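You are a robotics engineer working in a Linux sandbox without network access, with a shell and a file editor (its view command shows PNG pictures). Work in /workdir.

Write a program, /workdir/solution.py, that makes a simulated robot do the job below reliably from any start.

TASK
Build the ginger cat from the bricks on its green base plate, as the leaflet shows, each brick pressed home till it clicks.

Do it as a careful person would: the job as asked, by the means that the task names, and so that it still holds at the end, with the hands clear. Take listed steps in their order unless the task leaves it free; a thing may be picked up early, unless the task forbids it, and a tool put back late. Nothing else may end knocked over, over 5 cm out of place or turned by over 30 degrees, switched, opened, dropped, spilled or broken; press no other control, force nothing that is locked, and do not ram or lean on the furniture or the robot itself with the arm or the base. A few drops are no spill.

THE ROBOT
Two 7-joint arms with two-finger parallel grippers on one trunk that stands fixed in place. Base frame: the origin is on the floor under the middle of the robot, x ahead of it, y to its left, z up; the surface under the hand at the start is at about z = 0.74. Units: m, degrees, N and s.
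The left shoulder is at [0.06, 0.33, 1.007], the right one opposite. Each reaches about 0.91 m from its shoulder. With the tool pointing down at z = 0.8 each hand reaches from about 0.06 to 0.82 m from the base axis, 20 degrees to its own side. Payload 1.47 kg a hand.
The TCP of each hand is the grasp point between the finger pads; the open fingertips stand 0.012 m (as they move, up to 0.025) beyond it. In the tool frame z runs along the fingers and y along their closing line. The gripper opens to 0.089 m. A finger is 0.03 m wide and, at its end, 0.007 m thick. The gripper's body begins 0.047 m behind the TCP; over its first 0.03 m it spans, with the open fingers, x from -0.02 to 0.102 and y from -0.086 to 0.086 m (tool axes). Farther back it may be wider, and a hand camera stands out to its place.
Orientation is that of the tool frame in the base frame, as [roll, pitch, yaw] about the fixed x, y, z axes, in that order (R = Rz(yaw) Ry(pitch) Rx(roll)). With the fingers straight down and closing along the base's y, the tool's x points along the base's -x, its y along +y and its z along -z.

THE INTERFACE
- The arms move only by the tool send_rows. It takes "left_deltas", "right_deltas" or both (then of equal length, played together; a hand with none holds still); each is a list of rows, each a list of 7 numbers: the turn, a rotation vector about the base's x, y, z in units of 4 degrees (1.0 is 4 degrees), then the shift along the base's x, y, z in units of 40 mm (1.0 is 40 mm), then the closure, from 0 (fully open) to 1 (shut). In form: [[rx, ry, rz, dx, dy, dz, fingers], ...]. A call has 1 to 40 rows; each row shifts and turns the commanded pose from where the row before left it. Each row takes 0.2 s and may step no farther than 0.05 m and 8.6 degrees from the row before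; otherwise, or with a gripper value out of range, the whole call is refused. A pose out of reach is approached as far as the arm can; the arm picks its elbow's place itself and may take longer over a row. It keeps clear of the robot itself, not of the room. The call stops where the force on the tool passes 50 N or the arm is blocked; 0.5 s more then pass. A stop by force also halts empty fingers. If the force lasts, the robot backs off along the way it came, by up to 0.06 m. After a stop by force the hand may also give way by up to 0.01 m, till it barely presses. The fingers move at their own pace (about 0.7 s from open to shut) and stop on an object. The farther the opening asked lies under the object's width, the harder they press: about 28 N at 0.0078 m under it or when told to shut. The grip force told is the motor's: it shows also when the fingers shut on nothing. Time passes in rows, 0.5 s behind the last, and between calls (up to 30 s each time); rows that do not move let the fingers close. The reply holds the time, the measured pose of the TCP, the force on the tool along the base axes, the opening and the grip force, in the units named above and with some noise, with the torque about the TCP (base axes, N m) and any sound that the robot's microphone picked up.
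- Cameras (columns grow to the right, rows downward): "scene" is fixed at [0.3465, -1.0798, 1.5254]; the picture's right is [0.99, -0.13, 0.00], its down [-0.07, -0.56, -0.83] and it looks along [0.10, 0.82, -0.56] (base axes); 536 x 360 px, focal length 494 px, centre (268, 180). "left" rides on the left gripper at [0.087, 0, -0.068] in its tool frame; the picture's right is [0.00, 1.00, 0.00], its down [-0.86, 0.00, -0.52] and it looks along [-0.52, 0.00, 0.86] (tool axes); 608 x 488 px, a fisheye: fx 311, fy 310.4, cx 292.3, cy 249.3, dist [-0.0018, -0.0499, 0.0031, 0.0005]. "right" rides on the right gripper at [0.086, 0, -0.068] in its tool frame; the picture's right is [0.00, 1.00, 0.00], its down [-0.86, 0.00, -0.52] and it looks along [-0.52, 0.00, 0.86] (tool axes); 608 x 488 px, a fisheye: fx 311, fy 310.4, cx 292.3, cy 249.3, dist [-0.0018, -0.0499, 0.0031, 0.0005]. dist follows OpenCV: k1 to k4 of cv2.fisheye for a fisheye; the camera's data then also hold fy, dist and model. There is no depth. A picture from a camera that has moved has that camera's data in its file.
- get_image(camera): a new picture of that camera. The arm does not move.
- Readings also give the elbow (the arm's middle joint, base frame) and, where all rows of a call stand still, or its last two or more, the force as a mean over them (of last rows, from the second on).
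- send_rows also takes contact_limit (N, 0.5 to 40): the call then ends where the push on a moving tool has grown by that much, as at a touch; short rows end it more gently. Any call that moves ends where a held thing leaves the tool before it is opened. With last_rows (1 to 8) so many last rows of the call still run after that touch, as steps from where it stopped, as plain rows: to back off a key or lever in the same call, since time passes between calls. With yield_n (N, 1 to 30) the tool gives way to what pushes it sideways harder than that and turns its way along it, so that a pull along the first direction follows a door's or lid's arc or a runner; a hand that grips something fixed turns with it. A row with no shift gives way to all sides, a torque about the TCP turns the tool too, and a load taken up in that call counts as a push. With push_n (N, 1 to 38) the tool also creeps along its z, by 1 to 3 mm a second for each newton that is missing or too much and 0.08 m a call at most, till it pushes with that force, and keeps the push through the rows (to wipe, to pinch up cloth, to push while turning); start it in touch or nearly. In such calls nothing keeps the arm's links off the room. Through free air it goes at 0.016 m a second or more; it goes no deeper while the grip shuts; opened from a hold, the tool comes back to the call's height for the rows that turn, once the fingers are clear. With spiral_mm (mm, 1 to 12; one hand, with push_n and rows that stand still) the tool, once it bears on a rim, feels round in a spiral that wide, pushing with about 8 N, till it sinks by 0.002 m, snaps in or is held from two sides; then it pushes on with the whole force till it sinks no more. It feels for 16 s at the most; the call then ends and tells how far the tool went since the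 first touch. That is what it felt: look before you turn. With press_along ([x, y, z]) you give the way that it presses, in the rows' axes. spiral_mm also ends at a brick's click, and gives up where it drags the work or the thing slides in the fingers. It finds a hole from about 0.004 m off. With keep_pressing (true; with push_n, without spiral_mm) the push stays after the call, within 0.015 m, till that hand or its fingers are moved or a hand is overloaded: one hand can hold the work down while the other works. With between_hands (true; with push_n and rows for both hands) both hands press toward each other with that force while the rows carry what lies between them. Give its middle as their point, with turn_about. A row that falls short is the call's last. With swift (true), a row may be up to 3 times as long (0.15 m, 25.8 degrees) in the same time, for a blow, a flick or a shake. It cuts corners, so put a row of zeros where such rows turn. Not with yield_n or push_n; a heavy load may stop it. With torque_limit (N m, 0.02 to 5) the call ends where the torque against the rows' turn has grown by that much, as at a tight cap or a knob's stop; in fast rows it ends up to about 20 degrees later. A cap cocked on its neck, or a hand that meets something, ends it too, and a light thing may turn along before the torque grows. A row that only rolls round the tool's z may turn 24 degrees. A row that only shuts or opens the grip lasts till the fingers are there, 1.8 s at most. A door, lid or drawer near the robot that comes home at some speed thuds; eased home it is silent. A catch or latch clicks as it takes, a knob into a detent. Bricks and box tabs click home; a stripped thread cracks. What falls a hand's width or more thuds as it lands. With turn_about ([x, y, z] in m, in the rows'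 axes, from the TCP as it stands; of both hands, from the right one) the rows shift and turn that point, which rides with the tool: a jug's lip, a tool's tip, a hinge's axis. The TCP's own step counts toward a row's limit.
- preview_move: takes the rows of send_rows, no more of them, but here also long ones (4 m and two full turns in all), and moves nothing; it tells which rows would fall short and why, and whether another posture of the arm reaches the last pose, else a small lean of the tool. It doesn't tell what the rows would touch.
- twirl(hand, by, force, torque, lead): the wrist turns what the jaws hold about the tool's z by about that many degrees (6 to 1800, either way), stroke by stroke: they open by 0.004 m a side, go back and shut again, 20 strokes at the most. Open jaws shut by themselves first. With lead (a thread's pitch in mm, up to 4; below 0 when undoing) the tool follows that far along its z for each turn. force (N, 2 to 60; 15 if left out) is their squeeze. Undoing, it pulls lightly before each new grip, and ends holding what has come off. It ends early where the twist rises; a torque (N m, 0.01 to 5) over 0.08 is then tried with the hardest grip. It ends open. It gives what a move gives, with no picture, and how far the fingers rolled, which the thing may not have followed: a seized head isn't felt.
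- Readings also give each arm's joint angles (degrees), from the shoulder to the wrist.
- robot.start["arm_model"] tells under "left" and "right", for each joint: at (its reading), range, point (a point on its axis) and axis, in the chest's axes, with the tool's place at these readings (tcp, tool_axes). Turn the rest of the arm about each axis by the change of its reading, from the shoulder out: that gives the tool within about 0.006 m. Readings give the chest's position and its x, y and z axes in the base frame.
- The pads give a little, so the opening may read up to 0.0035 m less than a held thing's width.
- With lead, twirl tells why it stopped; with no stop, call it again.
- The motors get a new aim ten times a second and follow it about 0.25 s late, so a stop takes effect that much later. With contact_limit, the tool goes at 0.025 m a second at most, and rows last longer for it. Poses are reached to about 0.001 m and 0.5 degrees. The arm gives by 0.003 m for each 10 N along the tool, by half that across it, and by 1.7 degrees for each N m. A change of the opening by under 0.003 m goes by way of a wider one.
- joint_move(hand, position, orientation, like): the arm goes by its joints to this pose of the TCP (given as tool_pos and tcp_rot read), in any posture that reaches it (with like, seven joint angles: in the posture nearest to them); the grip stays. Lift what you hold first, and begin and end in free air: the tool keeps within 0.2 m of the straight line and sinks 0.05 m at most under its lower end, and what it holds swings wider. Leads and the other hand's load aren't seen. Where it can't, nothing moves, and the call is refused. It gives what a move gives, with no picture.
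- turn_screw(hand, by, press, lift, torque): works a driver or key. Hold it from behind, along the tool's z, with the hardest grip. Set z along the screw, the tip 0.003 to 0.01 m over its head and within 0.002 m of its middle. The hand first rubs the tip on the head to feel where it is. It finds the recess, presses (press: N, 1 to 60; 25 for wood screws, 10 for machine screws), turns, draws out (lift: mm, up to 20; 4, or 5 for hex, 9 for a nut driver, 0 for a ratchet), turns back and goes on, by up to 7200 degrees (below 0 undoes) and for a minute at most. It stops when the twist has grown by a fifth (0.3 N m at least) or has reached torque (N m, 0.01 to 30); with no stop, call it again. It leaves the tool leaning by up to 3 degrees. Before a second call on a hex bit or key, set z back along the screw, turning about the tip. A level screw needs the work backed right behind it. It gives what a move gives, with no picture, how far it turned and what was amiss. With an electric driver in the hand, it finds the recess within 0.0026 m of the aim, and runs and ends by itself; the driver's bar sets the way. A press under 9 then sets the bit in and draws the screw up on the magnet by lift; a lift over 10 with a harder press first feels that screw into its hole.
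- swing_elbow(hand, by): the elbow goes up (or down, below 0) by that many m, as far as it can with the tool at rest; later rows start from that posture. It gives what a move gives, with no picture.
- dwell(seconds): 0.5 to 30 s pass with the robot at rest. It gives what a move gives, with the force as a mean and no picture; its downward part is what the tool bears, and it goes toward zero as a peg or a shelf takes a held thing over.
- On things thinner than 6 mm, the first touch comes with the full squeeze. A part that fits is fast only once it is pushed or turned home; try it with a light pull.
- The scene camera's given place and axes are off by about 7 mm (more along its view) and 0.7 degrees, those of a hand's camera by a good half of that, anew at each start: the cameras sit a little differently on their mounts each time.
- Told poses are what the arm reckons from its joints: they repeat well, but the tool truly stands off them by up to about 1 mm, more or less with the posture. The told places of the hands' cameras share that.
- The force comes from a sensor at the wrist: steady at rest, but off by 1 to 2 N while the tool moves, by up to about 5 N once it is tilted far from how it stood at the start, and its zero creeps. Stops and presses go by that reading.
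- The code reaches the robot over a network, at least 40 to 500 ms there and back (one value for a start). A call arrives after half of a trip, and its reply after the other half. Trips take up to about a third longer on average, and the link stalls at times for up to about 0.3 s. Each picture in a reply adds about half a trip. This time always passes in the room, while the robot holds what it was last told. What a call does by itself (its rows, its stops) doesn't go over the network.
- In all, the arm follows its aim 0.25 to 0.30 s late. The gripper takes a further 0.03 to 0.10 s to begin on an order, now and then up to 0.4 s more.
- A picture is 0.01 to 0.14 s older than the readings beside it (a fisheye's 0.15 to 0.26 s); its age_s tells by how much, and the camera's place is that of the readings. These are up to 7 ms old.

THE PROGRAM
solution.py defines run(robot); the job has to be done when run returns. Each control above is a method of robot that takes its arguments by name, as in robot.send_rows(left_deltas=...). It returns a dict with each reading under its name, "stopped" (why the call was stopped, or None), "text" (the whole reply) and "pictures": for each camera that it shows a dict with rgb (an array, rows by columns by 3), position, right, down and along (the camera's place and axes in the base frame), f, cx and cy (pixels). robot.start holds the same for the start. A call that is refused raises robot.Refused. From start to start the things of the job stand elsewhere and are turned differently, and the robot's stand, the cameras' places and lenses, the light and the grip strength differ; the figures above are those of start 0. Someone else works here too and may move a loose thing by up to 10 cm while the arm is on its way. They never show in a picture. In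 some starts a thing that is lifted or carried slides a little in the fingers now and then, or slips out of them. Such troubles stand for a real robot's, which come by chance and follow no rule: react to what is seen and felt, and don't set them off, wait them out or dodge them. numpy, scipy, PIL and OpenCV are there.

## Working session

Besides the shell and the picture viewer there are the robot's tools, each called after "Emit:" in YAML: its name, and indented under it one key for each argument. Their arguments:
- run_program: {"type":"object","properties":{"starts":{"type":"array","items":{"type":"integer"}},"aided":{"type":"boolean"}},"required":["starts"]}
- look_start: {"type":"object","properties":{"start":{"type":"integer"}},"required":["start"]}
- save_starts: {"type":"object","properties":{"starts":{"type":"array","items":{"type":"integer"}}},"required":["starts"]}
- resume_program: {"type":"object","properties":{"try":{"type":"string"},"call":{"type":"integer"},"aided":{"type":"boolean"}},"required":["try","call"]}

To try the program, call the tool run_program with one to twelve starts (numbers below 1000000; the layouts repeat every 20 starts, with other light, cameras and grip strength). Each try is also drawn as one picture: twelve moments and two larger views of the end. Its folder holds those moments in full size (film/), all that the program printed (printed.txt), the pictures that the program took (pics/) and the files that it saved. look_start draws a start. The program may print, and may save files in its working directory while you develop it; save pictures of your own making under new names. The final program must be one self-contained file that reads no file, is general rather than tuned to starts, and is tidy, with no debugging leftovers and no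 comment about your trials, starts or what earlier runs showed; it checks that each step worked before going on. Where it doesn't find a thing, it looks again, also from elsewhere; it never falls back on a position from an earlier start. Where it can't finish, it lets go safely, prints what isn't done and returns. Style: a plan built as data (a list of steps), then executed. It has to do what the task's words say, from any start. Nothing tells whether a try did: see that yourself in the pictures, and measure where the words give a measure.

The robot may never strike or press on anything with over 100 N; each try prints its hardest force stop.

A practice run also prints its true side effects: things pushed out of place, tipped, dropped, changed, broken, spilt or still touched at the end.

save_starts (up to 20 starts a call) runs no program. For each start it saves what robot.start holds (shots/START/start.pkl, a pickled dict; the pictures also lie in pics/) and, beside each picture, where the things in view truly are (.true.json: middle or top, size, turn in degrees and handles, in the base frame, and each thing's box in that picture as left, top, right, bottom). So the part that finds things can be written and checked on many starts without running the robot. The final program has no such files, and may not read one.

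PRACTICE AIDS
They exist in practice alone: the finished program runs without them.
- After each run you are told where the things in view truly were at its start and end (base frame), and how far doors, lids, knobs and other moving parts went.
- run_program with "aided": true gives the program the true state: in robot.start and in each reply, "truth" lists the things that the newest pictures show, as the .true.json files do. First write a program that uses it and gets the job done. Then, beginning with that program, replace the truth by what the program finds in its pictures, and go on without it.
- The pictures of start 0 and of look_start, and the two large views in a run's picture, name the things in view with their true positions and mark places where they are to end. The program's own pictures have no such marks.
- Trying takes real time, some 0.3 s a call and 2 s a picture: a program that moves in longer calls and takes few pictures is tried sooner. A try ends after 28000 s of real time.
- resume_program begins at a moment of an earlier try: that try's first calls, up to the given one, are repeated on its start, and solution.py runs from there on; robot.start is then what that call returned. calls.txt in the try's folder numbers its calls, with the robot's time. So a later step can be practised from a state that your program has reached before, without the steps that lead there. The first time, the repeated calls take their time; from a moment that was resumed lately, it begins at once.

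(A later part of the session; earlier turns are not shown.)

```bash
cd /workdir; cat dev/p3_arm.py
```

```text
# ---------------------------------------------------------------------------------------------------- the arms

DOWN = pose(turn=(0, 180, 0))
WRIST, REACH = 0.247, 0.708
OPEN, AJAR, SHUT = 0.0, 0.48, 1.0
PLAIN_POSTURE = [-29, -35, 0, 140, 0, 75, -120]

# Boxes in the tool's frame round the hand with its fingers ajar: finger, its root, linkage, body, camera.
HAND = np.array([((-0.015, 0.016, -0.25), (0.015, 0.0305, 0.0245)), ((-0.016, 0.016, -0.25), (0.016, 0.038, 0.005)),
                 ((-0.02, 0, -0.25), (0.02, 0.066, -0.015)), ((-0.04, 0, -0.25), (0.04, 0.06, -0.047)),
                 ((0, 0, -0.25), (0.115, 0.025, -0.047))])


class Mishap(Exception):
    """Something went wrong that a fresh look and another try may mend."""


def hand_pose(place, heading):
    """The tool pointing down, its camera looking along the heading."""
    return upright(*place, heading) @ DOWN


def clearance(tool, points):
    """Least distance from the hand to the points."""
    points = apply(inv(tool), points[norm(points[:, :2] - tool[:2, 3], axis=1) < 0.2])
    points[:, 1] = abs(points[:, 1])
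    outside = np.maximum(np.maximum(HAND[:, :1] - points, points - HAND[:, 1:]), 0)
    return norm(outside, axis=2).min(initial=0.1)


class Ears:
    """Counts the bricks that are home: a brick clicks as it goes home and pops as it comes loose."""

    def __init__(self):
        self.home = 0

    def listen(self, reply):
        for line in reply["text"].splitlines():
            if line.startswith("heard"):
                self.home += line.count("click") - line.count("pop")
        return reply


class Arm:
    """One arm with its readings and its camera.

    aim: the pose that it was last told; brick: what it holds; held, mount: that brick's pose and the camera's, in the
    tool's frame.
    """

    def __init__(self, robot, ears, side):
        self.robot, self.ears, self.side, self.reply = robot, ears, side, robot.start
        self.sign = 1 if side == "left" else -1
        self.shoulder = np.add(robot.start["chest position"], robot.start["arm_model"][side]["point"][0])
        self.rest = hand_pose((0.35, 0.47 * self.sign, 1.0), 90 * self.sign)
        camera = robot.start["pictures"][side]
        axes = Rotation.from_matrix(np.array([camera[axis] for axis in ("right", "down", "along")]).T)
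        self.mount = inv(self.tool) @ pose(camera["position"], axes.as_rotvec(degrees=True))
        self.closure, self.aim = OPEN, self.tool
        self.brick = self.held = None

    def read(self, name):
        return np.array(self.reply[f"{self.side}_{name}"])

    @property
    def tool(self):
        turn = Rotation.from_euler("xyz", self.read("tcp_rot"), degrees=True)
        return pose(self.read("tool_pos"), turn.as_rotvec(degrees=True))

    def look(self):
        picture = other(self.robot.get_image(camera=self.side))["pictures"][self.side]
        keep(self, picture)  # DEV
        return View(picture, self.tool, float(self.read("opening")), self.mount)

    def wrist(self, tool):
        """From the shoulder to the wrist."""
        return tool[:3, 3] - WRIST * tool[:3, 2] - self.shoulder

    def twist(self, tool):
        """The hand's turn against the arm. The last joint's range runs from about 0 to 340."""
        return 165 + wrap(self.sign * (bearing(tool[:3, 1]) - 90 - bearing(self.wrist(tool))) - 165)

    def strain(self, tool):
        """A cost that grows toward the limits of reach and twist and is infinite beyond them."""
        stretch, spare = norm(self.wrist(tool)), 168 - abs(self.twist(tool) - 172)
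        if stretch > REACH or spare < 0:
            return np.inf
        return 2 * stretch + (max(stretch - 0.65, 0) / 0.03) ** 2 + (max(35 - spare, 0) / 18) ** 2

    def drawn_in(self, tool):
        """The pose, shifted level toward the shoulder if it is out of reach."""
        wrist = self.wrist(tool)
        excess = norm(wrist[:2]) - np.sqrt(REACH ** 2 - wrist[2] ** 2)
        return pose(-max(excess, 0) * unit(wrist * (1, 1, 0))) @ tool

    def path(self, a, b, stride=0.04, swing=8):
        """Poses from a to b on a straight line, turning the way that the wrist allows."""
        yaw = wrap(bearing(self.wrist(b)) - bearing(self.wrist(a))) + self.sign * (self.twist(b) - self.twist(a))
        lean = turn_of(upright(0, 0, 0, -yaw) @ b @ inv(a))
        shift = (b - a)[:3, 3]
        count = int(max(norm(shift) / stride, (abs(yaw) + norm(lean)) / swing)) + 1
        return [upright(*(a[:3, 3] + t * shift), t * yaw) @ pose(turn=t * lean) @ pose(turn=turn_of(a))
                for t in np.arange(1, count + 1) / count]

    def rows(self, goals, stride, swing):
        poses = [self.aim]
        for goal in goals:
            poses += self.path(poses[-1], goal, stride, swing)
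        return [[*map(float, turn_of(b @ inv(a)) / 4), *map(float, (b - a)[:3, 3] / 0.04), self.closure]
                for a, b in zip(poses, poses[1:])]

    def send(self, goals, stride, rest, **options):
        """Go through the goals, then stand still for some rows; whether the arm got through without a stop."""
        rows = self.rows(goals, stride, 8) + [[0, 0, 0, 0, 0, 0, self.closure]] * rest
        for first in range(0, len(rows), 40):
            options[f"{self.side}_deltas"] = rows[first:first + 40]
            self.reply = self.ears.listen(self.robot.send_rows(**options))
            heard(self)  # DEV
            if self.reply["stopped"]:
                self.aim = self.tool
                return False
        self.aim = [self.aim, *goals][-1]
        return True

    @property
    def resting(self):
        return norm((self.tool - self.rest)[:3, 3]) < 0.02

    @property
    def wound_up(self):
        """Whether the joints of the shoulder have wandered far from their plain posture."""
        return abs(self.read("joint angles")[2]) > 50

    def raise_elbow(self):
        """Bring the elbow back above the arm if it has sunk aside."""
        angles = abs(self.read("joint angles"))
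        if angles[4] > 20 and angles[2] < 85:
            trace("elbow", self.side, self.read("joint angles").round(), self.read("tool_pos"))  # DEV
            with suppress(self.robot.Refused):
                self.reply = self.ears.listen(self.robot.swing_elbow(hand=self.side, by=0.2))
                heard(self); trace("   ->", self.read("joint angles").round(), (self.tool - self.aim)[:3, 3] * 1000, self.reply["clock"])  # DEV
                self.send([], 0, 2)

    def unwind(self):
        """At the place of rest, take the plain posture again."""
        if abs(self.read("joint angles")[2]) > 20:
            angles = Rotation.from_matrix(self.rest[:3, :3]).as_euler("xyz", degrees=True)
            trace("unwind", self.side, self.read("joint angles").round())  # DEV
            with suppress(self.robot.Refused):
                self.reply = self.ears.listen(self.robot.joint_move(
                    hand=self.side, position=self.rest[:3, 3].tolist(), orientation=angles.tolist(), like=PLAIN_POSTURE))
                self.aim = self.tool
                heard(self); trace("   ->", self.read("joint angles").round())  # DEV

    def trim(self, share):
        """Keep the aim true to the readings: by this share of a small gap, and by all that a gap is larger."""
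        gap = np.r_[(self.tool - self.aim)[:3, 3], turn_of(self.tool @ inv(self.aim))]
        usual = np.repeat([0.0008, 0.4], 3)
        if (abs(gap) > usual).any(): trace("   gap", gap[:3] * 1000, gap[3:])  # DEV
        gap -= (1 - share) * np.clip(gap, -usual, usual)
        self.aim = pose(self.aim[:3, 3] + gap[:3], gap[3:]) @ pose(turn=turn_of(self.aim))

    def reaches(self, goals):
        try:
            reply = other(self.robot.preview_move(**{f"{self.side}_deltas": self.rows(goals, 0.3, 45)}))
        except self.robot.Refused:
            return False
        if "every row is in reach" not in reply["text"]: trace("preview", [l for l in reply["text"].splitlines() if "short" in l][:1])  # DEV
        return "every row is in reach" in reply["text"]

    def move(self, *goals, stride=0.04, rest=1):
        """Move through free air."""
        for _ in range(2):
            if not self.send(goals, stride, rest):
                raise Mishap(f"the {self.side} arm was stopped: {self.reply['stopped']}")
            if self.brick and self.read("opening") < 0.004:
                raise Mishap("the brick slipped out of the fingers")
            self.trim(0)
            goals = goals[-1:]
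            if norm((self.tool - goals[0])[:3, 3]) < 0.002:
                return
        if norm((self.tool - goals[0])[:3, 3]) > 0.01:
            raise Mishap(f"the {self.side} arm fell short")

    def edge_down(self, goal, tolerance):
        """Go down by a millimetre, and sideways by as many whole ones as the tool is read to be off the goal."""
        error = (goal - self.tool)[:2, 3]
        self.send([pose((*np.round(error * (abs(error) > tolerance), 3), -0.001)) @ self.aim], 0.002, 2)

    def feel(self, goal, force):
        """Go slowly toward the goal; whether the hand touched something on the way."""
        return not self.send([goal], 0.003, 2, contact_limit=force)

    def bear(self, load, before, unloaded):
        """Change the load with which the hand bears straight down on something, from the one asked before.

        The arm is a spring: a load from below also drives the hand outward and tilts it. The aim makes up for that.
        """
        wrist = self.wrist(self.aim)
        square, axes = wrist[:2] @ wrist[:2], upright(0, 0, 0, bearing(wrist))[:3, :3]
        excess = (self.read("contact_force") - unloaded - load * EZ) @ axes
        shift = axes @ (excess * (0.26, 1.6 * square, 0.3 + 1.2 * square) - 0.26 * (load - before) * EX) / 1000
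        lean = 0.047 * (load - before) * axes[:, 1]
        self.send([pose(self.aim[:3, 3] + shift, lean) @ pose(turn=turn_of(self.aim))], 0.002, 2)

    def grip(self, closure):
        self.closure = closure
        self.send([], 0, 2)
```

```bash
cd /workdir; sed -n 1,330p dev/p4_job.py
```

```text
# ---------------------------------------------------------------------------------------------------- what is known

def name_of(step):
    return f"{step.colour} {step.shape} of panel {step.panel}"


def kind_of(step):
    return step.colour, step.shape


def seat_of(step):
    """The pose of a step's brick in the plate's frame."""
    return upright(step.along * PITCH, 0, FLAT + step.height, step.turn)


def parts_of(steps):
    return [(PLATE, ALONE)] + [(SHAPES[step.shape], seat_of(step)) for step in steps]


class Table:
    """What the pictures have shown: the plate (its x toward the cat's head), the leaflet and the loose bricks.

    ground: spots where bricks have lain, so that there is table; clues: spots where one went missing.
    """

    def __init__(self):
        self.plate = self.leaflet = None
        self.built, self.bricks, self.ground, self.clues = [], [], [], []

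    @property
    def top(self):
        """The height of the highest stud."""
        return TABLE + STUD_HEIGHT + max([BRICK] + [m[2, 3] + shape.height for shape, m in parts_of(self.built)])

    def model(self, steps):
        return [] if self.plate is None else [(shape, self.plate @ m) for shape, m in parts_of(steps)]

    def obstacles(self, steps, without=None):
        """Points on everything that stands on the table once these steps are built."""
        things = self.model(steps) + [(brick.body, brick.place) for brick in self.bricks if brick is not without]
        points = [apply(m, shape.edges[::2, 0]) for shape, m in things] + [np.zeros((0, 3))]
        return np.concatenate(points + ([] if self.leaflet is None else [apply(self.leaflet, LEAFLET.points)]))

    def lacks(self, steps):
        return Counter(map(kind_of, steps)) - Counter(brick.kind for brick in self.bricks if brick.sure)

    def doubts(self):
        """The bricks whose colour is unclear, or of whose kind there are more than the plan has left."""
        spare = Counter(brick.kind for brick in self.bricks) - Counter(map(kind_of, PLAN[len(self.built):]))
        return [brick for brick in self.bricks if spare[brick.kind] or not brick.sure]

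    def stock(self, step):
        return [brick for brick in self.bricks if brick.kind == kind_of(step) and brick.sure]

    def note_plate(self, view, others=(), rough=False):
        """The pose of the plate in this view, or None: it is sought where it was, then wherever there is green."""
        parts = parts_of(self.built)
        fits = [] if self.plate is None else [fit_model(view, parts, self.plate, others, rough)]
        if rough or not fits or fits[0][1] < 0.4:
            guess = guess_plate(view)
            if guess is not None:
                guesses = turned(guess, (0, 180))
                if self.plate is not None:
                    guesses.sort(key=lambda g: -g[:3, 0] @ self.plate[:3, 0])
                fits.append(fit_model(view, parts, guesses[0], others, rough))
        place, quality = max(fits, key=lambda fit: fit[1], default=(None, 0))
        trace("plate", [f[1] for f in fits], None if place is None else (place[:3, 3] * 1000, yaw_of(place), turn_of(upright(0, 0, 0, -yaw_of(place)) @ place)[:2]))  # DEV
        if quality < CONVINCING or (quality < 0.36 and norm((view.eye - place[:3, 3])[:2]) > 0.17):
            return None
        self.plate = upright(*place[:2, 3], TABLE, yaw_of(place))
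        return place

    def note_bricks(self, view, others=()):
        """Bring the loose bricks up to date with what this view shows; returns those that it shows."""
        solids = self.model(self.built) + list(others)

        def in_sight(brick):
            return not any(shape.hides(m, view.eye, brick.corners).mean() > 0.2 for shape, m in solids[1:])

        def plain(brick):
            sight = view.eye - brick.middle
            return view.shows(brick.corners).all() and norm(sight[:2]) < 0.8 * sight[2] and in_sight(brick)

        seen = list(filter(in_sight, find_bricks(view, solids + ([] if self.leaflet is None else [(LEAFLET, self.leaflet)]))))
        for old in list(self.bricks):
            rivals = [new for new in seen if new.overlaps(old)]
            if not rivals and not plain(old):
                continue
            for new in rivals:
                if new.shape == old.shape and norm(new.middle - old.middle) < 0.008:
                    new.votes = old.votes = {colour: new.votes[colour] + 0.7 * old.votes[colour] for colour in COLOURS}
            if rivals and all(new.distance > 0.22 and new.score < old.score for new in rivals):
                seen = [new for new in seen if new not in rivals]
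            else:
                if not rivals or rivals[0].kind != old.kind: trace("dropped from the map", old.kind, old.middle, [r.kind for r in rivals])  # DEV
                self.bricks.remove(old)
        self.bricks += seen
        self.ground += [brick.middle[:2] for brick in seen if brick.agreement > 0.4]
        return seen

    def free_spots(self, radius):
        """Spots between the places where bricks were seen, with their room beyond the radius, well off the plate."""
        spots = grid(*(np.arange(low, high, 0.02) for low, high in WORK_AREA.T))
        hull = cv2.convexHull(np.array(self.ground + [self.plate[:2, 3]], np.float32))
        spots = spots[[cv2.pointPolygonTest(hull, tuple(map(float, spot)), True) > 0.02 for spot in spots]]
        points, cat = self.obstacles([])[::3, :2], apply(self.plate, grid(spread(0.064, 0.01), [0], [0]))[:, :2]
        room = [min(norm(points - spot, axis=1).min(), norm(cat - spot, axis=1).min() - 0.06) - radius for spot in spots]
        return [(spot, free) for spot, free in zip(spots, room) if free > 0.008]


# ---------------------------------------------------------------------------------------------------- the job

# A way to fetch a brick: grip is the tool's pose in the brick's frame, pick its pose on the table, and goal its pose
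# at the seat, or None if the brick first goes to a better place.
Way = namedtuple("Way", "cost arm brick grip pick goal")
LOOK, CLOSE, RELAY = 0.055, 0.0095, 4
THUMB_SPOTS = {"2x6": [-2 * PITCH, 2 * PITCH], "slope": [0.6 * PITCH]}
SURVEY = [(0.47, -0.03, 90), (0.47, 0.17, 90), (0.47, 0.37, 90)]
FURTHER = [(0.45, 0.53, 90), (0.28, 0.45, 100), (0.28, 0.2, 100), (0.28, 0.0, 100), (0.6, 0.05, 30), (0.63, 0.3, 50)]


def grips_for(step):
    """(cost, grip) for a step's brick: across the cat's width, the fingers clear of its neighbour and its seat."""
    body = SHAPES[step.shape]
    for heading in (0, 180):
        for pitch in (0, 8, -8, 16, -16):
            dip = 0.015 * np.sin(np.radians(abs(pitch)))
            height = dip + (0.0065 if step.height == 0 else 0.2 * body.height)
            along = -np.cos(np.radians(step.turn)) * step.beside * (0.018 + dip - body.half[0])
            if height < body.height - 0.002:
                yield (pitch / 8) ** 2, pose((along, 0, height), (0, pitch, 0)) @ hand_pose((0, 0, finger_reach(0.032)), heading)


def rolled(grip, roll):
    """The grip with the hand leaning sideways, to reach farther or past something."""
    lean = pose((0, 0, 0.02), (roll, 0, 0)) @ pose((0, 0, -0.02))
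    return raised(grip @ lean, 0.016 * np.sin(np.radians(abs(roll))))


def picks_of(brick, grip):
    return [place @ grip for place in turned(brick.place, range(0, 360, brick.body.symmetry))]


def cost_of(arm, tool, obstacles):
    strain = arm.strain(tool)
    if strain == np.inf:
        return strain
    room = clearance(tool, obstacles)
    return strain + (max(0.012 - room, 0) / 0.005) ** 2 if room > 0.0015 else np.inf


class Job:
    def __init__(self, robot):
        self.robot, self.table, self.ears = robot, Table(), Ears()
        self.arms = [Arm(robot, self.ears, side) for side in ("right", "left")]

    # ------------------------------------------------ moving

    def route(self, arm, start, goal):
        """Up, across at the lowest height that keeps the hand clear, and down to the goal."""
        obstacles = self.table.obstacles(self.table.built)[::2]
        lowest = max(start[2, 3], goal[2, 3], self.table.top + 0.044)
        for z in np.arange(lowest, max(lowest, 1.06) + 0.01, 0.02):
            up, over = (arm.drawn_in(raised(end, z - end[2, 3])) for end in (start, goal))
            if all(clearance(tool, obstacles) > 0.01 for tool in arm.path(up, over, 0.02, 10)):
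                break
        return [up, over, goal]

    def park(self, arm):
        if not arm.resting:
            arm.move(*self.route(arm, arm.tool, arm.rest))
        arm.unwind()

    def make_way(self, arm):
        for other in self.arms:
            if other is not arm:
                self.park(other)

    def travel(self, arm, goal):
        self.make_way(arm)
        arm.move(*self.route(arm, arm.aim, goal), rest=2)
        arm.raise_elbow()
        arm.trim(0.12)

    def look_from(self, arm, place, heading):
        """A view from near this pose: within reach, and raised if the hand would touch something there."""
        tool = arm.drawn_in(hand_pose((*place[:2], max(place[2], self.table.top + 0.07)), heading))
        obstacles = self.table.obstacles(self.table.built)
        while clearance(tool, obstacles) < 0.025:
            tool = arm.drawn_in(raised(tool, 0.02))
        self.travel(arm, tool)
        return arm.look()

    def look_at(self, arm, spot, twist, aside=0.0):
        heading = bearing(spot[:2] - arm.shoulder[:2]) + arm.sign * twist
        return self.look_from(arm, apply(upright(*spot[:2], TABLE, heading), (0.03, aside, 0.15)), heading)

    def close_views(self, spots):
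        for spot in spots:
            arm = min(self.arms, key=lambda arm: norm(spot[:2] - arm.shoulder[:2]))
            for twist in (90, 220):
                yield arm, self.look_at(arm, spot, twist)

    def views(self, spots, arms):
        for arm in arms:
            for x, y, heading in spots:
                yield arm, self.look_from(arm, (x, arm.sign * y, 0.94), arm.sign * heading)

    # ------------------------------------------------ looking

    def survey(self):
        """Find the leaflet and the plate, calibrate both cameras and map the bricks."""
        table = self.table
        for arm in self.arms:
            arm.move(arm.rest)
            arm.unwind()
        views = list(self.views(SURVEY, self.arms))
        table.leaflet = find_leaflet([view for _, view in views if abs(view.tool[1, 3]) < 0.25])
        for _, view in views:
            table.note_plate(view, rough=True)
        if table.plate is None:
            self.find_plate(self.arms, rough=True)
        for arm in reversed(self.arms):
            self.calibrate(arm)
        table.plate = min(turned(table.plate, (0, 180)),
                          key=lambda plate: min(norm(apply(plate, 0.05 * EX) - arm.shoulder) for arm in self.arms))
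        for arm, view in views:
            view.camera = view.tool @ arm.mount
            table.note_bricks(view)
        trace("survey", len(table.bricks), "lacks", dict(table.lacks(PLAN)))  # DEV
        self.find_bricks(PLAN)

    def calibrate(self, arm):
        """Measure how the camera sits on the hand, from views of the plate that must agree with each other."""
        table, sightings = self.table, []
        for tolerance in (0.4, 0.55, 0.7, 1.0):
            near = norm((table.plate[:3, 3] - arm.shoulder)[:2]) < REACH + 0.03
            for twist, aside in zip((40, 100, 170, 240) if near else (15, 40, 65, 90), (0.04, -0.04, 0.04, -0.04)):
                view = self.look_at(arm, table.plate[:3, 3], twist, aside)
                place = table.note_plate(view, rough=True)
                if place is not None:
                    sightings.append((view, place))
            if len(sightings) < 2:
                self.find_plate([arm], rough=True)
            while len(sightings) >= (4 if near else 3):
                mount, plate, misfits = fit_mount(arm.mount, *zip(*sightings))
                trace("mount", arm.side, len(sightings), mount[:3, 3] * 1000, turn_of(mount), misfits)  # DEV
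                if max(misfits) < tolerance:
                    arm.mount, table.plate = mount, plate
                    return
                del sightings[np.argmax(misfits) if max(misfits) < 3 else 0]
        raise Mishap(f"the {arm.side} camera could not be calibrated")

    def find_plate(self, arms, rough=False):
        for arm, view in self.views(SURVEY + FURTHER, arms):
            if self.table.note_plate(view, self.in_hand(arm), rough) is not None:
                return
        raise Mishap("the base plate was not found")

    def find_bricks(self, steps):
        """Look from further places till the bricks of these steps are known."""
        spots = self.table.clues[:-3:-1] + [brick.middle for brick in self.table.doubts()]
        views = chain(self.close_views(spots), self.views(FURTHER, self.arms), self.views(SURVEY, self.arms))
        while self.table.lacks(steps):
            _, view = next(views, (None, None))
            if view is None:
                return
            self.table.note_plate(view)
            self.table.note_bricks(view)

    @staticmethod
    def in_hand(arm):
        return [(arm.brick.body, arm.tool @ arm.held)] if arm.brick else []

    # ------------------------------------------------ fetching

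    def ways(self, brick, step, built, rolls=(0, 7, -7, 13, -13)):
        """The ways to fetch this brick for a step while those steps are built, best first."""
        obstacles = self.table.obstacles(built, brick)
        obstacles = obstacles[norm(obstacles[:, :2] - brick.middle[:2], axis=1) < 0.2]
        leaflet = np.zeros((0, 3)) if self.table.leaflet is None else apply(self.table.leaflet, LEAFLET.points)
        seat, ways = self.table.plate @ seat_of(step), []
        options = [(arm, grip, cost, cost_of(arm, seat @ grip, leaflet)) for arm in self.arms for cost, grip in grips_for(step)]
        easiest = min(grip_cost + seat_cost for _, _, grip_cost, seat_cost in options)
        for (arm, square, grip_cost, seat_cost), roll in product(options, rolls):
            grip = rolled(square, roll)
            for pick in picks_of(brick, grip):
                cost = grip_cost + (roll / 5) ** 2 + cost_of(arm, pick, obstacles)
                ways.append(Way(cost + easiest + RELAY, arm, brick, grip, pick, None))
                if roll == 0:
                    ways.append(Way(cost + seat_cost, arm, brick, grip, pick, seat @ grip))
        return sorted((way for way in ways if way.cost < np.inf), key=lambda way: way.cost)

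    def choose(self, ways):
        """The first of the ways that the arm can follow to its end."""
        for way in ways[:20]:
            arm = way.arm
            onward = [] if way.goal is None else self.route(arm, way.pick, way.goal)
            for afresh in [True] if arm.wound_up or arm.resting else [False, True]:
                self.make_way(None if afresh else arm)
                if arm.reaches(self.route(arm, arm.tool, way.pick) + onward):
                    trace("way", way.cost, arm.side, way.brick.kind, way.brick.middle, "twist", arm.twist(way.pick), None if way.goal is None else arm.twist(way.goal), "lean", np.degrees(np.arcsin(way.grip[:2, 2])))  # DEV
                    return way
        raise Mishap("no hand can get at the brick")

    def pick(self, way):
        """Look at the brick from close by, grip it and lift it."""
        arm, table = way.arm, self.table
        arm.closure = AJAR
        self.travel(arm, arm.drawn_in(raised(way.pick, LOOK)))
        seen = table.note_bricks(arm.look())
        if way.brick in table.bricks:
            table.bricks.remove(way.brick)
        brick = next((b for b in seen if b.kind == way.brick.kind and norm(b.middle - way.brick.middle) < 0.008), None)
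        if brick is None or not brick.sure:
            table.clues.append(way.brick.middle)
            raise Mishap("the brick is not where it was seen")
        tool = min(picks_of(brick, way.grip), key=lambda pick: norm(turn_of(pick @ inv(way.pick))))
        trace("close-up", (brick.middle - way.brick.middle) * 1000, turn_of(tool @ inv(way.pick))[2], brick.agreement, "room", clearance(tool, table.obstacles(table.built, brick)), np.array(list(brick.votes.values())))  # DEV
        if norm(turn_of(tool @ inv(way.pick))) > 10 or clearance(tool, table.obstacles(table.built, brick)) < 0.001:
            raise Mishap("the brick cannot be gripped as planned")
        arm.move(raised(tool, 0.03), stride=0.02)
        if arm.feel(tool, 6):
            raise Mishap("the fingers met something beside the brick")
        arm.grip(SHUT)
        trace("gripped", arm.read("opening"), arm.read("gripper_force"), arm.read("contact_force"), (inv(tool) @ arm.tool)[:3, 3] * 1000, turn_of(inv(tool) @ arm.tool))  # DEV
        off = inv(arm.tool) @ tool
        meant = pose(off[:3, 3] * (1, 0, 1), turn_of(off) * EY) @ inv(way.grip)
        arm.brick, arm.held = brick, meant
        if (abs(arm.read("opening") - 2 * brick.body.half[1]) > 0.003 or not self.note_held(arm, arm.look(), lifted=False)
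```

```bash
cd /workdir; sed -n 330,620p dev/p4_job.py; cat dev/devtail.py; cat dev/util.py dev/ed.py dev/sumr.py
```

```text
        if (abs(arm.read("opening") - 2 * brick.body.half[1]) > 0.003 or not self.note_held(arm, arm.look(), lifted=False)
                or norm((arm.held - meant)[:3, 3]) > 0.004):
            self.let_go(arm)
            raise Mishap("the fingers did not close on the brick's sides")
        table.bricks.remove(brick)
        arm.move(arm.drawn_in(raised(tool, 0.03)), stride=0.015)

    def put_down(self, arm, step):
        """Set the held brick on a free spot from which it is easy to fetch for this step."""
        table, brick = self.table, arm.brick
        obstacles, options = table.obstacles(PLAN), [(200, place) for place in picks_of(brick, ALONE)]

        def promise(entry):
            spot, room = entry
            return min(room, 0.035) - 0.3 * max(max(norm(spot - a.shoulder[:2]) for a in self.arms) - 0.6, 0)

        for spot, _ in sorted(table.free_spots(norm(brick.body.half)), key=promise)[:-13:-3]:
            for yaw in range(0, 360, 45):
                brick.place = upright(*spot, TABLE, yaw)
                cost = cost_of(arm, brick.place @ inv(arm.held), obstacles)
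                if cost < np.inf:
                    onward = min([way.cost for way in self.ways(brick, step, PLAN, [0])] + [100])
                    options.append((cost + onward, brick.place))
        for _, place in sorted(options, key=lambda option: option[0]):
            tool = place @ inv(arm.held)
            if not arm.reaches(self.route(arm, arm.tool, tool)):
                continue
            self.travel(arm, arm.drawn_in(raised(tool, LOOK)))
            view = arm.look()
            self.note_held(arm, view)
            table.note_bricks(view, self.in_hand(arm))
            brick.place = place
            if brick.gap(table.obstacles(table.built)).min() < 0.006:
                continue
            trace("put down", arm.side, brick.kind, place[:2, 3], yaw_of(place))  # DEV
            tool = place @ inv(arm.held)
            arm.move(raised(tool, 0.03), stride=0.02)
            arm.feel(raised(tool, -0.002), 4)
            self.let_go(arm)
            table.bricks.append(brick)
            return
        raise Mishap("there is no free spot for the brick")

    def let_go(self, arm):
        arm.brick = None
        arm.grip(AJAR)
        arm.move(arm.drawn_in(raised(arm.tool, 0.035)), stride=0.012, rest=2)

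    def make_room(self):
        """Move the bricks away that no hand could get at beside the finished cat."""
        for step in PLAN[len(self.table.built) + 1:]:
            for brick in self.table.stock(step):
                if brick in self.table.bricks and norm(brick.middle - self.table.plate[:3, 3]) < 0.2:
                    now, later = self.ways(brick, step, self.table.built), self.ways(brick, step, PLAN)
                    if now and (not later or later[0].cost > now[0].cost + RELAY):
                        way = self.choose([way for way in now if way.goal is None])
                        self.pick(way)
                        self.put_down(way.arm, step)

    def fetch(self, step):
        """Get the step's brick into a hand that can build it in; returns that arm."""
        for _ in range(3):
            self.find_bricks([step])
            bricks = self.table.stock(step)
            if not bricks:
                raise Mishap("no such brick was found")
            way = self.choose(sorted((way for brick in bricks for way in self.ways(brick, step, self.table.built)),
                                     key=lambda way: way.cost))
            self.pick(way)
            if way.goal is not None:
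                return way.arm
            self.put_down(way.arm, step)
        raise Mishap("the brick could not be brought to the plate")

    # ------------------------------------------------ building

    @staticmethod
    def note_held(arm, view, lifted=True):
        """Measure how the brick sits in the fingers; whether it sits square."""
        arm.held, square = fit_held(view, arm.brick.shape, arm.held, lifted)
        return square

    def measure_seat(self, arm, step, view):
        """The pose of the step's seat, or None; the held brick is measured in the same picture."""
        if not self.note_held(arm, view):
            raise Mishap("the brick sits askew in the fingers")
        plate = self.table.note_plate(view, self.in_hand(arm))
        return None if plate is None else level(plate @ seat_of(step))

    def over(self, arm, step, seat, height, gap=0.002):
        """The tool's pose that holds the brick at a height over its seat, a gap away from its neighbour."""
        return pose(height * EZ - step.beside * gap * self.table.plate[:3, 0]) @ seat @ inv(arm.held)

    def line_up(self, arm, step):
        """Bring the held brick close over its seat; returns the seat's pose."""
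        def stays(seat, before):
            return seat is not None and norm((seat - before)[:3, 3]) < 0.006 and norm(turn_of(seat @ inv(before))) < 5

        for _ in range(5):
            expected = self.table.plate @ seat_of(step)
            high = self.table.top + 0.012 - expected[2, 3]
            self.travel(arm, self.over(arm, step, expected, high))
            first = self.measure_seat(arm, step, arm.look())
            if first is None:
                self.find_plate([arm])
            if not stays(first, expected):
                continue
            arm.move(self.over(arm, step, first, high - 0.004), stride=0.005, rest=0)
            if not arm.feel(self.over(arm, step, first, CLOSE), 5):
                seat = self.measure_seat(arm, step, arm.look())
                if stays(seat, first):
                    return seat
        raise Mishap("the brick could not be lined up with its seat")

    def bear_down(self, arm, most, wanted):
        """From just above a touch, press ever harder till so many bricks are home, then ease off.

        Returns the point on which the load bore.
        """
        unloaded, untwisted = arm.read("contact_force"), arm.read("moment")
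        arm.send([raised(arm.aim, -0.003)], 0.0012, 2)
        state(arm, unloaded, untwisted, "touch")  # DEV
        loads = [0, 4, *np.linspace(7, most, 4), most]
        for before, load in zip(loads, loads[1:]):
            arm.bear(load, before, unloaded)
            state(arm, unloaded, untwisted, load)  # DEV
            if self.ears.home >= wanted:
                break
        force, moment = arm.read("contact_force") - unloaded, arm.read("moment") - untwisted
        contact = arm.tool[:3, 3] + (np.cross(EZ, moment) - 0.028 * force) / max(force[2], 5)
        arm.bear(1, load, unloaded)
        state(arm, unloaded, untwisted, "eased")  # DEV
        return contact

    def press(self, arm, step, seat):
        """Lower the held brick onto its studs, along its neighbour's side if it has one, and press."""
        goal = self.over(arm, step, seat, 0.0083, -0.0002)
        arm.move(goal, stride=0.002, rest=2)
        arm.dev = seat, arm.held; state(arm, 0, 0, "hover")  # DEV
        for tolerance in (0.00053, 0.0006, 0.0007):
            arm.edge_down(goal, tolerance)
            state(arm, 0, 0, "edge")  # DEV
        if norm((arm.tool - goal)[:2, 3]) > 0.0025 or norm(turn_of(inv(goal) @ arm.tool)) > 1.5:
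            raise Mishap("the arm does not reach the seat")
        return self.bear_down(arm, step.force, len(self.table.built) + 1)

    def sticks(self, arm, view, lift):
        """Whether the plate has come up with the held brick."""
        lying, lifted = (fit_model(view, parts_of(self.table.built), raised(self.table.plate, z), self.in_hand(arm))
                         for z in (0, lift))
        trace("sticks?", lying[1], lying[0][2, 3] * 1000, lifted[1], lifted[0][2, 3] * 1000, arm.read("contact_force"))  # DEV
        return lifted[1] > max(lying[1] - 0.02, CONVINCING) and lifted[0][2, 3] > TABLE + 0.002

    def rests_at(self, arm, step):
        """How far a picture shows the held brick to be from its seat, or None."""
        view = arm.look()
        self.note_held(arm, view)
        plate = self.table.note_plate(view, self.in_hand(arm))
        if plate is not None: d = inv(plate @ seat_of(step)) @ view.tool @ arm.held; trace("seated?", d[:3, 3] * 1000, turn_of(d), "-")  # DEV
        return None if plate is None else (view.tool @ arm.held - plate @ seat_of(step))[:3, 3]

    def set_on(self, arm, step):
        """Get the held brick onto its studs.

        A brick that misses rests on top of the studs, which tells how far from the camera it truly is. It rests there
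        with the wall that is too far in, so the next aim is toward that wall.
        """
        seat, aside = self.line_up(arm, step), 0
        for _ in range(5):
            contact = self.press(arm, step, seat @ pose(aside * EX))
            if self.ears.home > len(self.table.built):
                return
            off = self.rests_at(arm, step)
            if off is not None and norm(off) < 0.0022:
                return
            if off is not None and norm(off[:2]) < 0.004:
                sight = arm.mount[:3, 3] - apply(arm.held, arm.brick.body.middle)
                arm.held = pose(0.7 * np.clip(0.004 - off[2], -0.0015, 0.0015) * sight / abs(sight[2])) @ arm.held
            wall = (apply(inv(arm.tool @ arm.held), contact)[0] - step.hold * PITCH) / max(arm.brick.body.half)
            aside += 0.0005 * np.clip(2 * wall, -1, 1)
            trace("push", "miss", wall, "aside", aside * 1000)  # DEV
            rested = arm.aim
            arm.move(raised(rested, 0.007), stride=0.002, rest=2)
            view = arm.look()
            if self.sticks(arm, view, 0.0055):
                arm.send([rested], 0.002, 1)
                return
            before, seat = seat, self.measure_seat(arm, step, view)
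            if seat is None or norm((seat - before)[:3, 3]) > 0.004:
                seat = self.line_up(arm, step)
        raise Mishap("the brick did not go onto its studs")

    def thumb(self, step, along):
        """Press on top of a built brick with the tips of the shut fingers, if they can get there."""
        table, seat = self.table, self.table.plate @ seat_of(step)
        spot = apply(seat, (along, 0, SHAPES[step.shape].height + STUD_HEIGHT))
        obstacles = table.obstacles(table.built)
        tools = [hand_pose(spot + (finger_reach(0) + 0.004) * EZ, yaw_of(seat) + heading) for heading in (0, 180)]
        cost, arm, tool = min(((cost_of(arm, tool, obstacles) + norm(tool - arm.tool), arm, tool)
                               for arm, tool in product(self.arms, tools)), key=lambda option: option[0])
        if cost == np.inf or obstacles[norm(obstacles[:, :2] - spot[:2], axis=1) < 0.021, 2].max() > spot[2] + 0.001:
            return
        self.travel(arm, raised(tool, 0.015))
        if table.note_plate(arm.look()) is None or norm((table.plate @ seat_of(step) - seat)[:3, 3]) > 0.003:
            raise Mishap("the plate is not where it was seen")
        arm.grip(SHUT)
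        arm.move(tool, stride=0.003, rest=2)
        arm.dev = seat, inv(raised(tool, -.004)) @ seat; trace("thumb", name_of(step))  # DEV
        self.bear_down(arm, min(step.force + 3, 24), len(table.built))
        arm.move(raised(tool, 0.015), stride=0.005)
        arm.grip(AJAR)

    def firm_up(self):
        """Press on the tops of the model, the newest first, till every built brick has clicked home."""
        for step in reversed(self.table.built):
            for along in THUMB_SPOTS.get(step.shape, [0]):
                if self.ears.home < len(self.table.built):
                    self.thumb(step, along)

    def add(self, step):
        """Fetch the step's brick and press it home."""
        arm = self.fetch(step)
        self.ears.home = min(self.ears.home, len(self.table.built))
        self.set_on(arm, step)
        self.table.built.append(step)
        self.let_go(arm)
        self.table.note_plate(arm.look())

    def free_hands(self):
        for arm in self.arms:
            if arm.brick and arm.read("opening") < 0.004:
                self.table.clues.append(arm.tool[:3, 3])
                arm.brick = None
            if arm.brick:
                self.put_down(arm, next(step for step in PLAN[len(self.table.built):] if kind_of(step) == arm.brick.kind))
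            arm.closure = min(arm.closure, AJAR)

    def build(self):
        self.survey()
        for step in PLAN:
            for tries_left in reversed(range(8)):
                try:
                    trace("==", name_of(step))  # DEV
                    self.free_hands()
                    if step not in self.table.built:
                        if step.height == 2 * BRICK:
                            self.make_room()
                        self.add(step)
                    self.firm_up()
                    if self.ears.home != len(self.table.built): print(f"{name_of(step)}: ledger {self.ears.home} of {len(self.table.built)}")  # DEV
                    break
                except Mishap as mishap:
                    print(f"{name_of(step)}: {mishap}")
                    trace("MISHAP", mishap)  # DEV
                    if "no such" in str(mishap): raise  # DEV
                    if not tries_left:
                        raise

    def finish(self):
        """Let go of whatever is held, draw both hands back and tell what is not done."""
        with suppress(Mishap, self.robot.Refused):
            self.free_hands()
        for arm in self.arms:
            with suppress(Mishap, self.robot.Refused):
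                self.park(arm)
        missing, loose = PLAN[len(self.table.built):], len(self.table.built) - self.ears.home
        if missing:
            print("Not built:", ", ".join(map(name_of, missing)))
        if loose > 0:
            print(f"Not heard to click home: {loose} of the built bricks")
        if not missing and loose <= 0:
            print("The cat is built, and every brick has clicked home.")


def run(robot):
    job = Job(robot)
    try:
        job.build()
    except (Mishap, robot.Refused) as trouble:
        print("Stopped:", trouble)
    job.finish()


import pickle, time, traceback
LOG, T0 = [], time.time()
def _f(v):
    if isinstance(v, (float, np.floating)) or (isinstance(v, np.ndarray) and v.ndim == 0): return f"{float(v):.3g}"
    if isinstance(v, np.ndarray): return "[" + " ".join(f"{x:.3f}" if abs(v).max() < 1.0 and v.size == 3 and v[2] > .7 and v[0] > .1 else f"{x:.2f}" for x in v.ravel()) + "]"
    if isinstance(v, (list, tuple)): return "(" + " ".join(map(_f, v)) + ")"
    return str(v)
def trace(*a):
    if a[0] == "==": snapshot()
    with open("trace.txt", "a") as f: print(f"{NCALL[0]}/{len(LOG) - 1}", *map(_f, a), file=f)
NCALL, JOB = [0], []
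def keep(arm, picture):
    t = JOB[0].table
    pic = dict(picture); pic["rgb"] = cv2.imencode(".png", picture["rgb"])[1]
    LOG.append(dict(tag="", hand=arm.side, pic=pic, read={k: v for k, v in arm.reply.items() if k not in ("pictures", "truth")}, mount=arm.mount,
                    held=arm.held, shape=arm.brick and arm.brick.shape, plate=t.plate, leaflet=t.leaflet, built=len(t.built), bricks=[(b.kind, b.place) for b in t.bricks], call=NCALL[0]))
def heard(arm):
    extra = [l[:150] for l in arm.reply["text"].splitlines() if not l.startswith(("left", "right", "chest", "clock"))]
    if extra or arm.reply["stopped"]: trace("   !", arm.side, extra, arm.read("tool_pos"), arm.read("contact_force"), arm.read("opening"))
def other(reply):
    for l in reply["text"].splitlines():
        if l.startswith("heard"): trace("   OTHER", l.replace("heard:", "sound"))
    return reply
def state(arm, unloaded, untwisted, tag):
    seat, held = arm.dev
    d = inv(seat) @ arm.tool @ held
    f, m = arm.read("contact_force") - unloaded, arm.read("moment") - untwisted
    c = apply(inv(arm.tool @ held), arm.tool[:3, 3] + (np.cross(EZ, m) - 0.028 * f) / max(f[2], 2))[:2] * 1000
    extra = ("J", arm.read("joint angles").round().astype(int).tolist(), "t", arm.reply["clock"], int(time.time() - T0)) if tag == "hover" else () if tag == "edge" else ("F", f @ seat[:3, :3], "at", c.round().astype(int).tolist())
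    trace("     .", tag, d[:3, 3] * 1000, turn_of(d), *extra)
STATES = {}
def snapshot():
    j = JOB[0]; t = j.table
    plain = lambda b: b and {k: v for k, v in vars(b).items() if k != "body"}
    STATES[NCALL[0]] = pickle.dumps(dict(home=j.ears.home, table={**vars(t), "built": len(t.built), "bricks": [plain(b) for b in t.bricks]},
        arms=[{**{k: v for k, v in vars(a).items() if k not in ("robot", "reply", "ears")}, "brick": plain(a.brick)} for a in j.arms]))
class Proxy:
    def __init__(self, robot): self._r = robot
    def __getattr__(self, name):
        if name not in ("start", "Refused"): NCALL[0] += 1
        return getattr(self._r, name)
_run, _init = run, Job.__init__
def _i(self, robot): _init(self, robot); JOB.append(self)
Job.__init__ = _i
def run(robot):
    try: _run(Proxy(robot))
    except Exception: print(traceback.format_exc()[-900:])
    finally:
        pickle.dump(STATES, open("states.pkl", "wb"))
        pickle.dump(LOG, open("log.pkl", "wb"))
        print("built", len(JOB[0].table.built), "calls", NCALL[0], "pics", len(LOG), "real", int(time.time() - T0), "cpu", int(time.process_time()))
import sys,glob,pickle,time
sys.path.insert(0,'/workdir/dev')
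for f in sorted(glob.glob('/workdir/dev/p[0-9]_*.py')): exec(compile(open(f).read(),f,'exec'))
def toolpose(read,h):
    return pose(read[h+'_tool_pos'],Rotation.from_euler('xyz',read[h+'_tcp_rot'],degrees=True).as_rotvec(degrees=True))
def mkview(l,mount=None):
    h=l['hand']; return View(l['pic'],toolpose(l['read'],h),l['read'][h+'_opening'],l.get('mount',np.eye(4)) if mount is None else mount)
def load(run):
    L=pickle.load(open(f'/workdir/runs/{run}/log.pkl','rb'))
    for l in L:
        if l['pic']['rgb'].ndim<3: l['pic']['rgb']=cv2.imdecode(l['pic']['rgb'],1)
    if run.startswith('008'):
        Ms=pickle.load(open('/workdir/dev/mounts.pkl','rb'))[int(run[9:])][0]
        for l in L:
            p=l['pic']; l.update(plate=None,built=0,mount=inv(toolpose(l['read'],l['hand']))@pose(p['position'],Rotation.from_matrix(np.array([p[k] for k in ('right','down','along')]).T).as_rotvec(degrees=True))@Ms[l['hand']])
    if 'mount' in L[0] and norm(L[0]['mount'][:3,3])<.02:
        import os
        f=f'/workdir/runs/{run}/mounts.pkl'
        if not os.path.exists(f):
            out={}
            for h in ('left','right'):
                ls=[l for l in L if l['hand']==h and norm(l['mount'][:3,3])==0][-7:]; p=ls[0]['pic']
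                M=inv(toolpose(ls[0]['read'],h))@pose(p['position'],Rotation.from_matrix(np.array([p[k] for k in ('right','down','along')]).T).as_rotvec(degrees=True))
                S=[(v,Table().note_plate(v,rough=True)) for v in (mkview(l,M) for l in ls)]; S=[s for s in S if s[1] is not None]
                S=[(v,p if p[:3,0]@S[0][1][:3,0]>0 else p@upright(0,0,0,180)) for v,p in S]
                out[h]=fit_mount(M,*zip(*S))[0]
            pickle.dump(out,open(f,'wb'))
        out=pickle.load(open(f,'rb'))
        for l in L: l['mount']=out[l['hand']]
    return L
def trace(*a):
    if VERB: print(*a)
VERB=0
def draw(view,sets,box=None,z=3):
    im=cv2.resize(view.rgb[...,::-1],None,fx=z,fy=z,interpolation=cv2.INTER_CUBIC)
    for k,(edges,place) in enumerate(sets):
        for p in view.project(apply(place,edges[:,0])):
            cv2.circle(im,tuple(np.round(((p+.5)*z-.5)*16).astype(int).tolist()),16 if z>1.5 else 8,[(255,0,255),(255,255,0),(255,0,0)][k%3],-1,cv2.LINE_AA,4)
    if box is not None:
        im=cv2.copyMakeBorder(im,200*z,200*z,200*z,200*z,cv2.BORDER_CONSTANT)
        x0,y0,x1,y1=[(int(b)+200)*z for b in box]; im=im[y0:y1,x0:x1].copy()
    return im
def around(view,p,r):
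    u,v=view.project(p).astype(int); return (u-r,v-r,u+r,v+r)
def tile(I,n,name='/workdir/m.png'):
    I=list(I)
    while len(I)%n: I.append(0*I[0])
    cv2.imwrite(name,np.vstack([np.hstack(I[i:i+n]) for i in range(0,len(I),n)]))
NAMES={'two-by-two brick':'2x2','two-by-four':'2x4','two-by-six':'2x6','one-by-two':'1x2','building plate':'flat','sloped':'slope','round':'round'}
def kind(t):
    c=t['name'].split()[0]; c='lime' if c=='light' else c
    return c,([v for k,v in NAMES.items() if k in t['name']] or ['plate'])[-1]
def tpose(t): return upright(*t['centre'][:2],t['foot_top_z'][0],t['yaw']+(90 if 'one-by' in t['name'] else 0))
np.set_printoptions(suppress=True,precision=3,linewidth=170)
def sub(f,a,b):
    s=open(f).read();assert s.count(a)==1,(s.count(a),a);open(f,'w').write(s.replace(a,b))
def between(f,a,b,new):
    s=open(f).read();i=s.index(a);j=s.index(b,i+1) if b else len(s);open(f,'w').write(s[:i]+new+s[j:])
import sys,re,glob
for d in sorted(glob.glob(f'/workdir/runs/{sys.argv[1]}*')):
    out=[];cur=None;net=0
    for l in open(d+'/trace.txt'):
        w=l.split()
        if w[1]=='==': cur=[w[2][0]+w[3]+':'+w[0].split('/')[0]+' ']; out.append(cur)
        elif cur is None: continue
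        elif w[1]=='way': cur.append(w[3][0].upper())
        elif w[1]=='push': cur.append('x' if w[2]=='miss' else '')
        elif w[1]=='SLID': cur.append('~')
        elif w[1]=='ASKEW': cur.append('%')
        elif w[1]=='thumb': cur.append('T')
        elif w[1]=='put': cur.append('P')
        elif w[1]=='unwind' and 'v' in sys.argv: cur.append('u')
        elif w[1]=='elbow' and 'v' in sys.argv: cur.append('e')
        elif 'heard:' in l:
            for s in re.search(r'heard: ([a-z, ]*)',l).group(1).split(', '):
                s=s.strip(); cur.append({'click':'!','pop':'o','thud':'#'}.get(s,'<'+s+'>')); net+=(s=='click')-(s=='pop')
    print(d.split('/')[-1],'net',net,' | '.join(''.join(c) for c in out if 'a' in sys.argv or ''.join(c[1:]) not in ('L!','R!')))
```

```bash
cd /workdir; cat dev/presses.py; awk '/== lime 1x2/{c++} c==1' runs/016_start115/trace.txt | grep -v "held\|plate" | cut -c1-170 | head -48
```

```text
import sys,re,glob
# compact per-press view: z(F) sequence
def nums(s): return [float(x) for x in s.split()]
def parse(d):
    P=[];name='';click=False
    for l in open(d+'/trace.txt'):
        w=l.split()
        if w[1]=='==': name=w[2][0]+w[3]+w[-1]
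        elif 'heard: click' in l: click=True
        elif w[1]=='thumb' or (w[1]=='.' and w[2]=='hover'): P.append(dict(name=name,call=w[0],kind=w[1] if w[1]=='thumb' else 'press',S=[])); click=False
        elif w[1]=='.' and w[2]!='edge':
            g=re.findall(r'[\[(]([^\])]*)[\])]',l); P[-1]['S'].append((w[2],nums(g[0]),nums(g[1]),nums(g[2]),nums(g[3]),click)); click=False
        elif w[1]=='seated?': P[-1]['seated']=' '.join(w[2:-1])
    return P
def show(p):
    S=p['S']
    if not S: return
    m=S[-2]
    print(p['call'],p['name'],p['kind'][0],'xy%.1f,%.1f'%tuple(S[0][1][:2]),' '.join('%.1f/%.0f%s'%(s[1][2],s[3][2],'!'*s[5]) for s in S),'tilt%.1f,%.1f'%tuple(m[2][:2]),'at%d,%d'%tuple(m[4]),p.get('seated',''))
if __name__=='__main__':
    for d in sorted(glob.glob(f'/workdir/runs/{sys.argv[1]}*')):
        print(d[-12:])
        for p in parse(d):
            c=int(p['call'].split('/')[0]); S=p['S']
            if S and eval(sys.argv[2]): show(p)
429/88 == lime 1x2 of panel 8
430/88    gap [-0.50 -1.30 0.00] [0.10 -0.00 -0.10]
430/88 unwind right [-125.00 67.00 128.00 135.00 -47.00 97.00 -69.00]
431/88    -> [-26.00 -30.00 0.00 140.00 0.00 71.00 -116.00]
432/88 way 1.38 right (lime 1x2) [0.220 -0.442 0.750] twist 145 48.5 lean [-0.00 0.00]
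434/89 dropped from the map (lime 1x2) [0.220 -0.442 0.750] ()
434/89 MISHAP the brick is not where it was seen
```

```bash
cd /workdir; ls runs/016_start104 | head -20; ls runs/016_start104/pics | tail -3; python dev/sumr.py 016; cat shots/200/pics/*left*.true.json | head -c 900; du -sh runs; df -h /workdir | tail -1
```

```text
calls.txt
film
film.png
log.pkl
pics
printed.txt
solution.py
states.pkl
trace.txt
514_left.png
517_left.json
517_left.png
016_start104 net 11 w2x2:63 Lx! | o2x2:107 Rxx! | b2x2:255 R<thud stopped in row> | o2x2:352 Rx! | b2x2:423 
016_start106 net 18 b2x2:206 Lx!
016_start107 net 18 w2x2:37 Rx! | w2x2:79 R | o2x2:109 R | o2x2:121 R | o2x2:318 Rx! | l1x2:419 R | l1x2:425 Lx!
016_start110 net 18 l1x2:364 Lx! | oslope:463 L | oslope:471 L
016_start112 net 18 w2x2:36 Rx!
016_start113 net 18 w2x2:64 Rx! | o2x2:105 R | o2x2:140 R~! | b2x2:349 LPR! | o2x2:418 R~! | l1x2:447 LPR!
016_start114 net 18 w2x2:64 Lxx! | w2x2:120 L~! | b2x2:267 L~! | l1x2:489 Lx! | oslope:532 Lx! | oslope:574 L | oslope:581 L~!
016_start115 net 18 o2x2:313 Rx! | b2x2:384 Rx! | l1x2:429 R | l1x2:434 R | l1x2:437 LooxoxT!T | o2x2:517 L!!!x! | l1x2:560 R
016_start116 net 18 
016_start117 net 18 w2x2:86 Rx! | w2x2:215 Rx! | l1x2:428 Rx!
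016_start118 net 18 o2x2:96 Rxx! | o2x6:178 L | o2x6:182 LPR! | o2x2:341 Rx! | o2x2:456 Rx! | l1x2:499 LPR! | oslope:571 LPR!
016_start119 net 18 b2x2:212 R~T! | o2x2:256 L~x!oT! | w2x4:368 R | l1x2:428 R | l1x2:489 Lx! | oslope:557 R
{"time_s": 0.0, "things": [{"name": "green base plate", "centre": [0.507, 0.084, 0.745], "size": [0.128, 0.096, 0.011], "yaw": -26.0, "tilt": 0, "foot_top_z": [0.74, 0.751], "box": [174, 151, 263, 252]}, {"name": "white two-by-two brick", "centre": [0.682, -0.082, 0.752], "size": [0.032, 0.032, 0.023], "yaw": 154.0, "tilt": 0, "foot_top_z": [0.74, 0.763], "box": [131, 285, 154, 310]}, {"name": "white two-by-two brick", "centre": [0.482, -0.03, 0.752], "size": [0.032, 0.032, 0.023], "yaw": -72.0, "tilt": 0, "foot_top_z": [0.74, 0.763], "box": [124, 180, 156, 211]}, {"name": "orange two-by-two brick", "centre": [0.58, -0.051, 0.752], "size": [0.032, 0.032, 0.023], "yaw": 125.0, "tilt": 0, "foot_top_z": [0.74, 0.763], "box": [128, 236, 156, 265]}, {"name": "orange two-by-two brick", "centre": [0.397, -0.263, 0.752], "size": [0.032, 0.032, 0.023], "yaw": -73.0, "tilt": 0, "foot_top_z": [0.742.8G	runs
/dev/vda        252G  4.6G   77G   6% /
```

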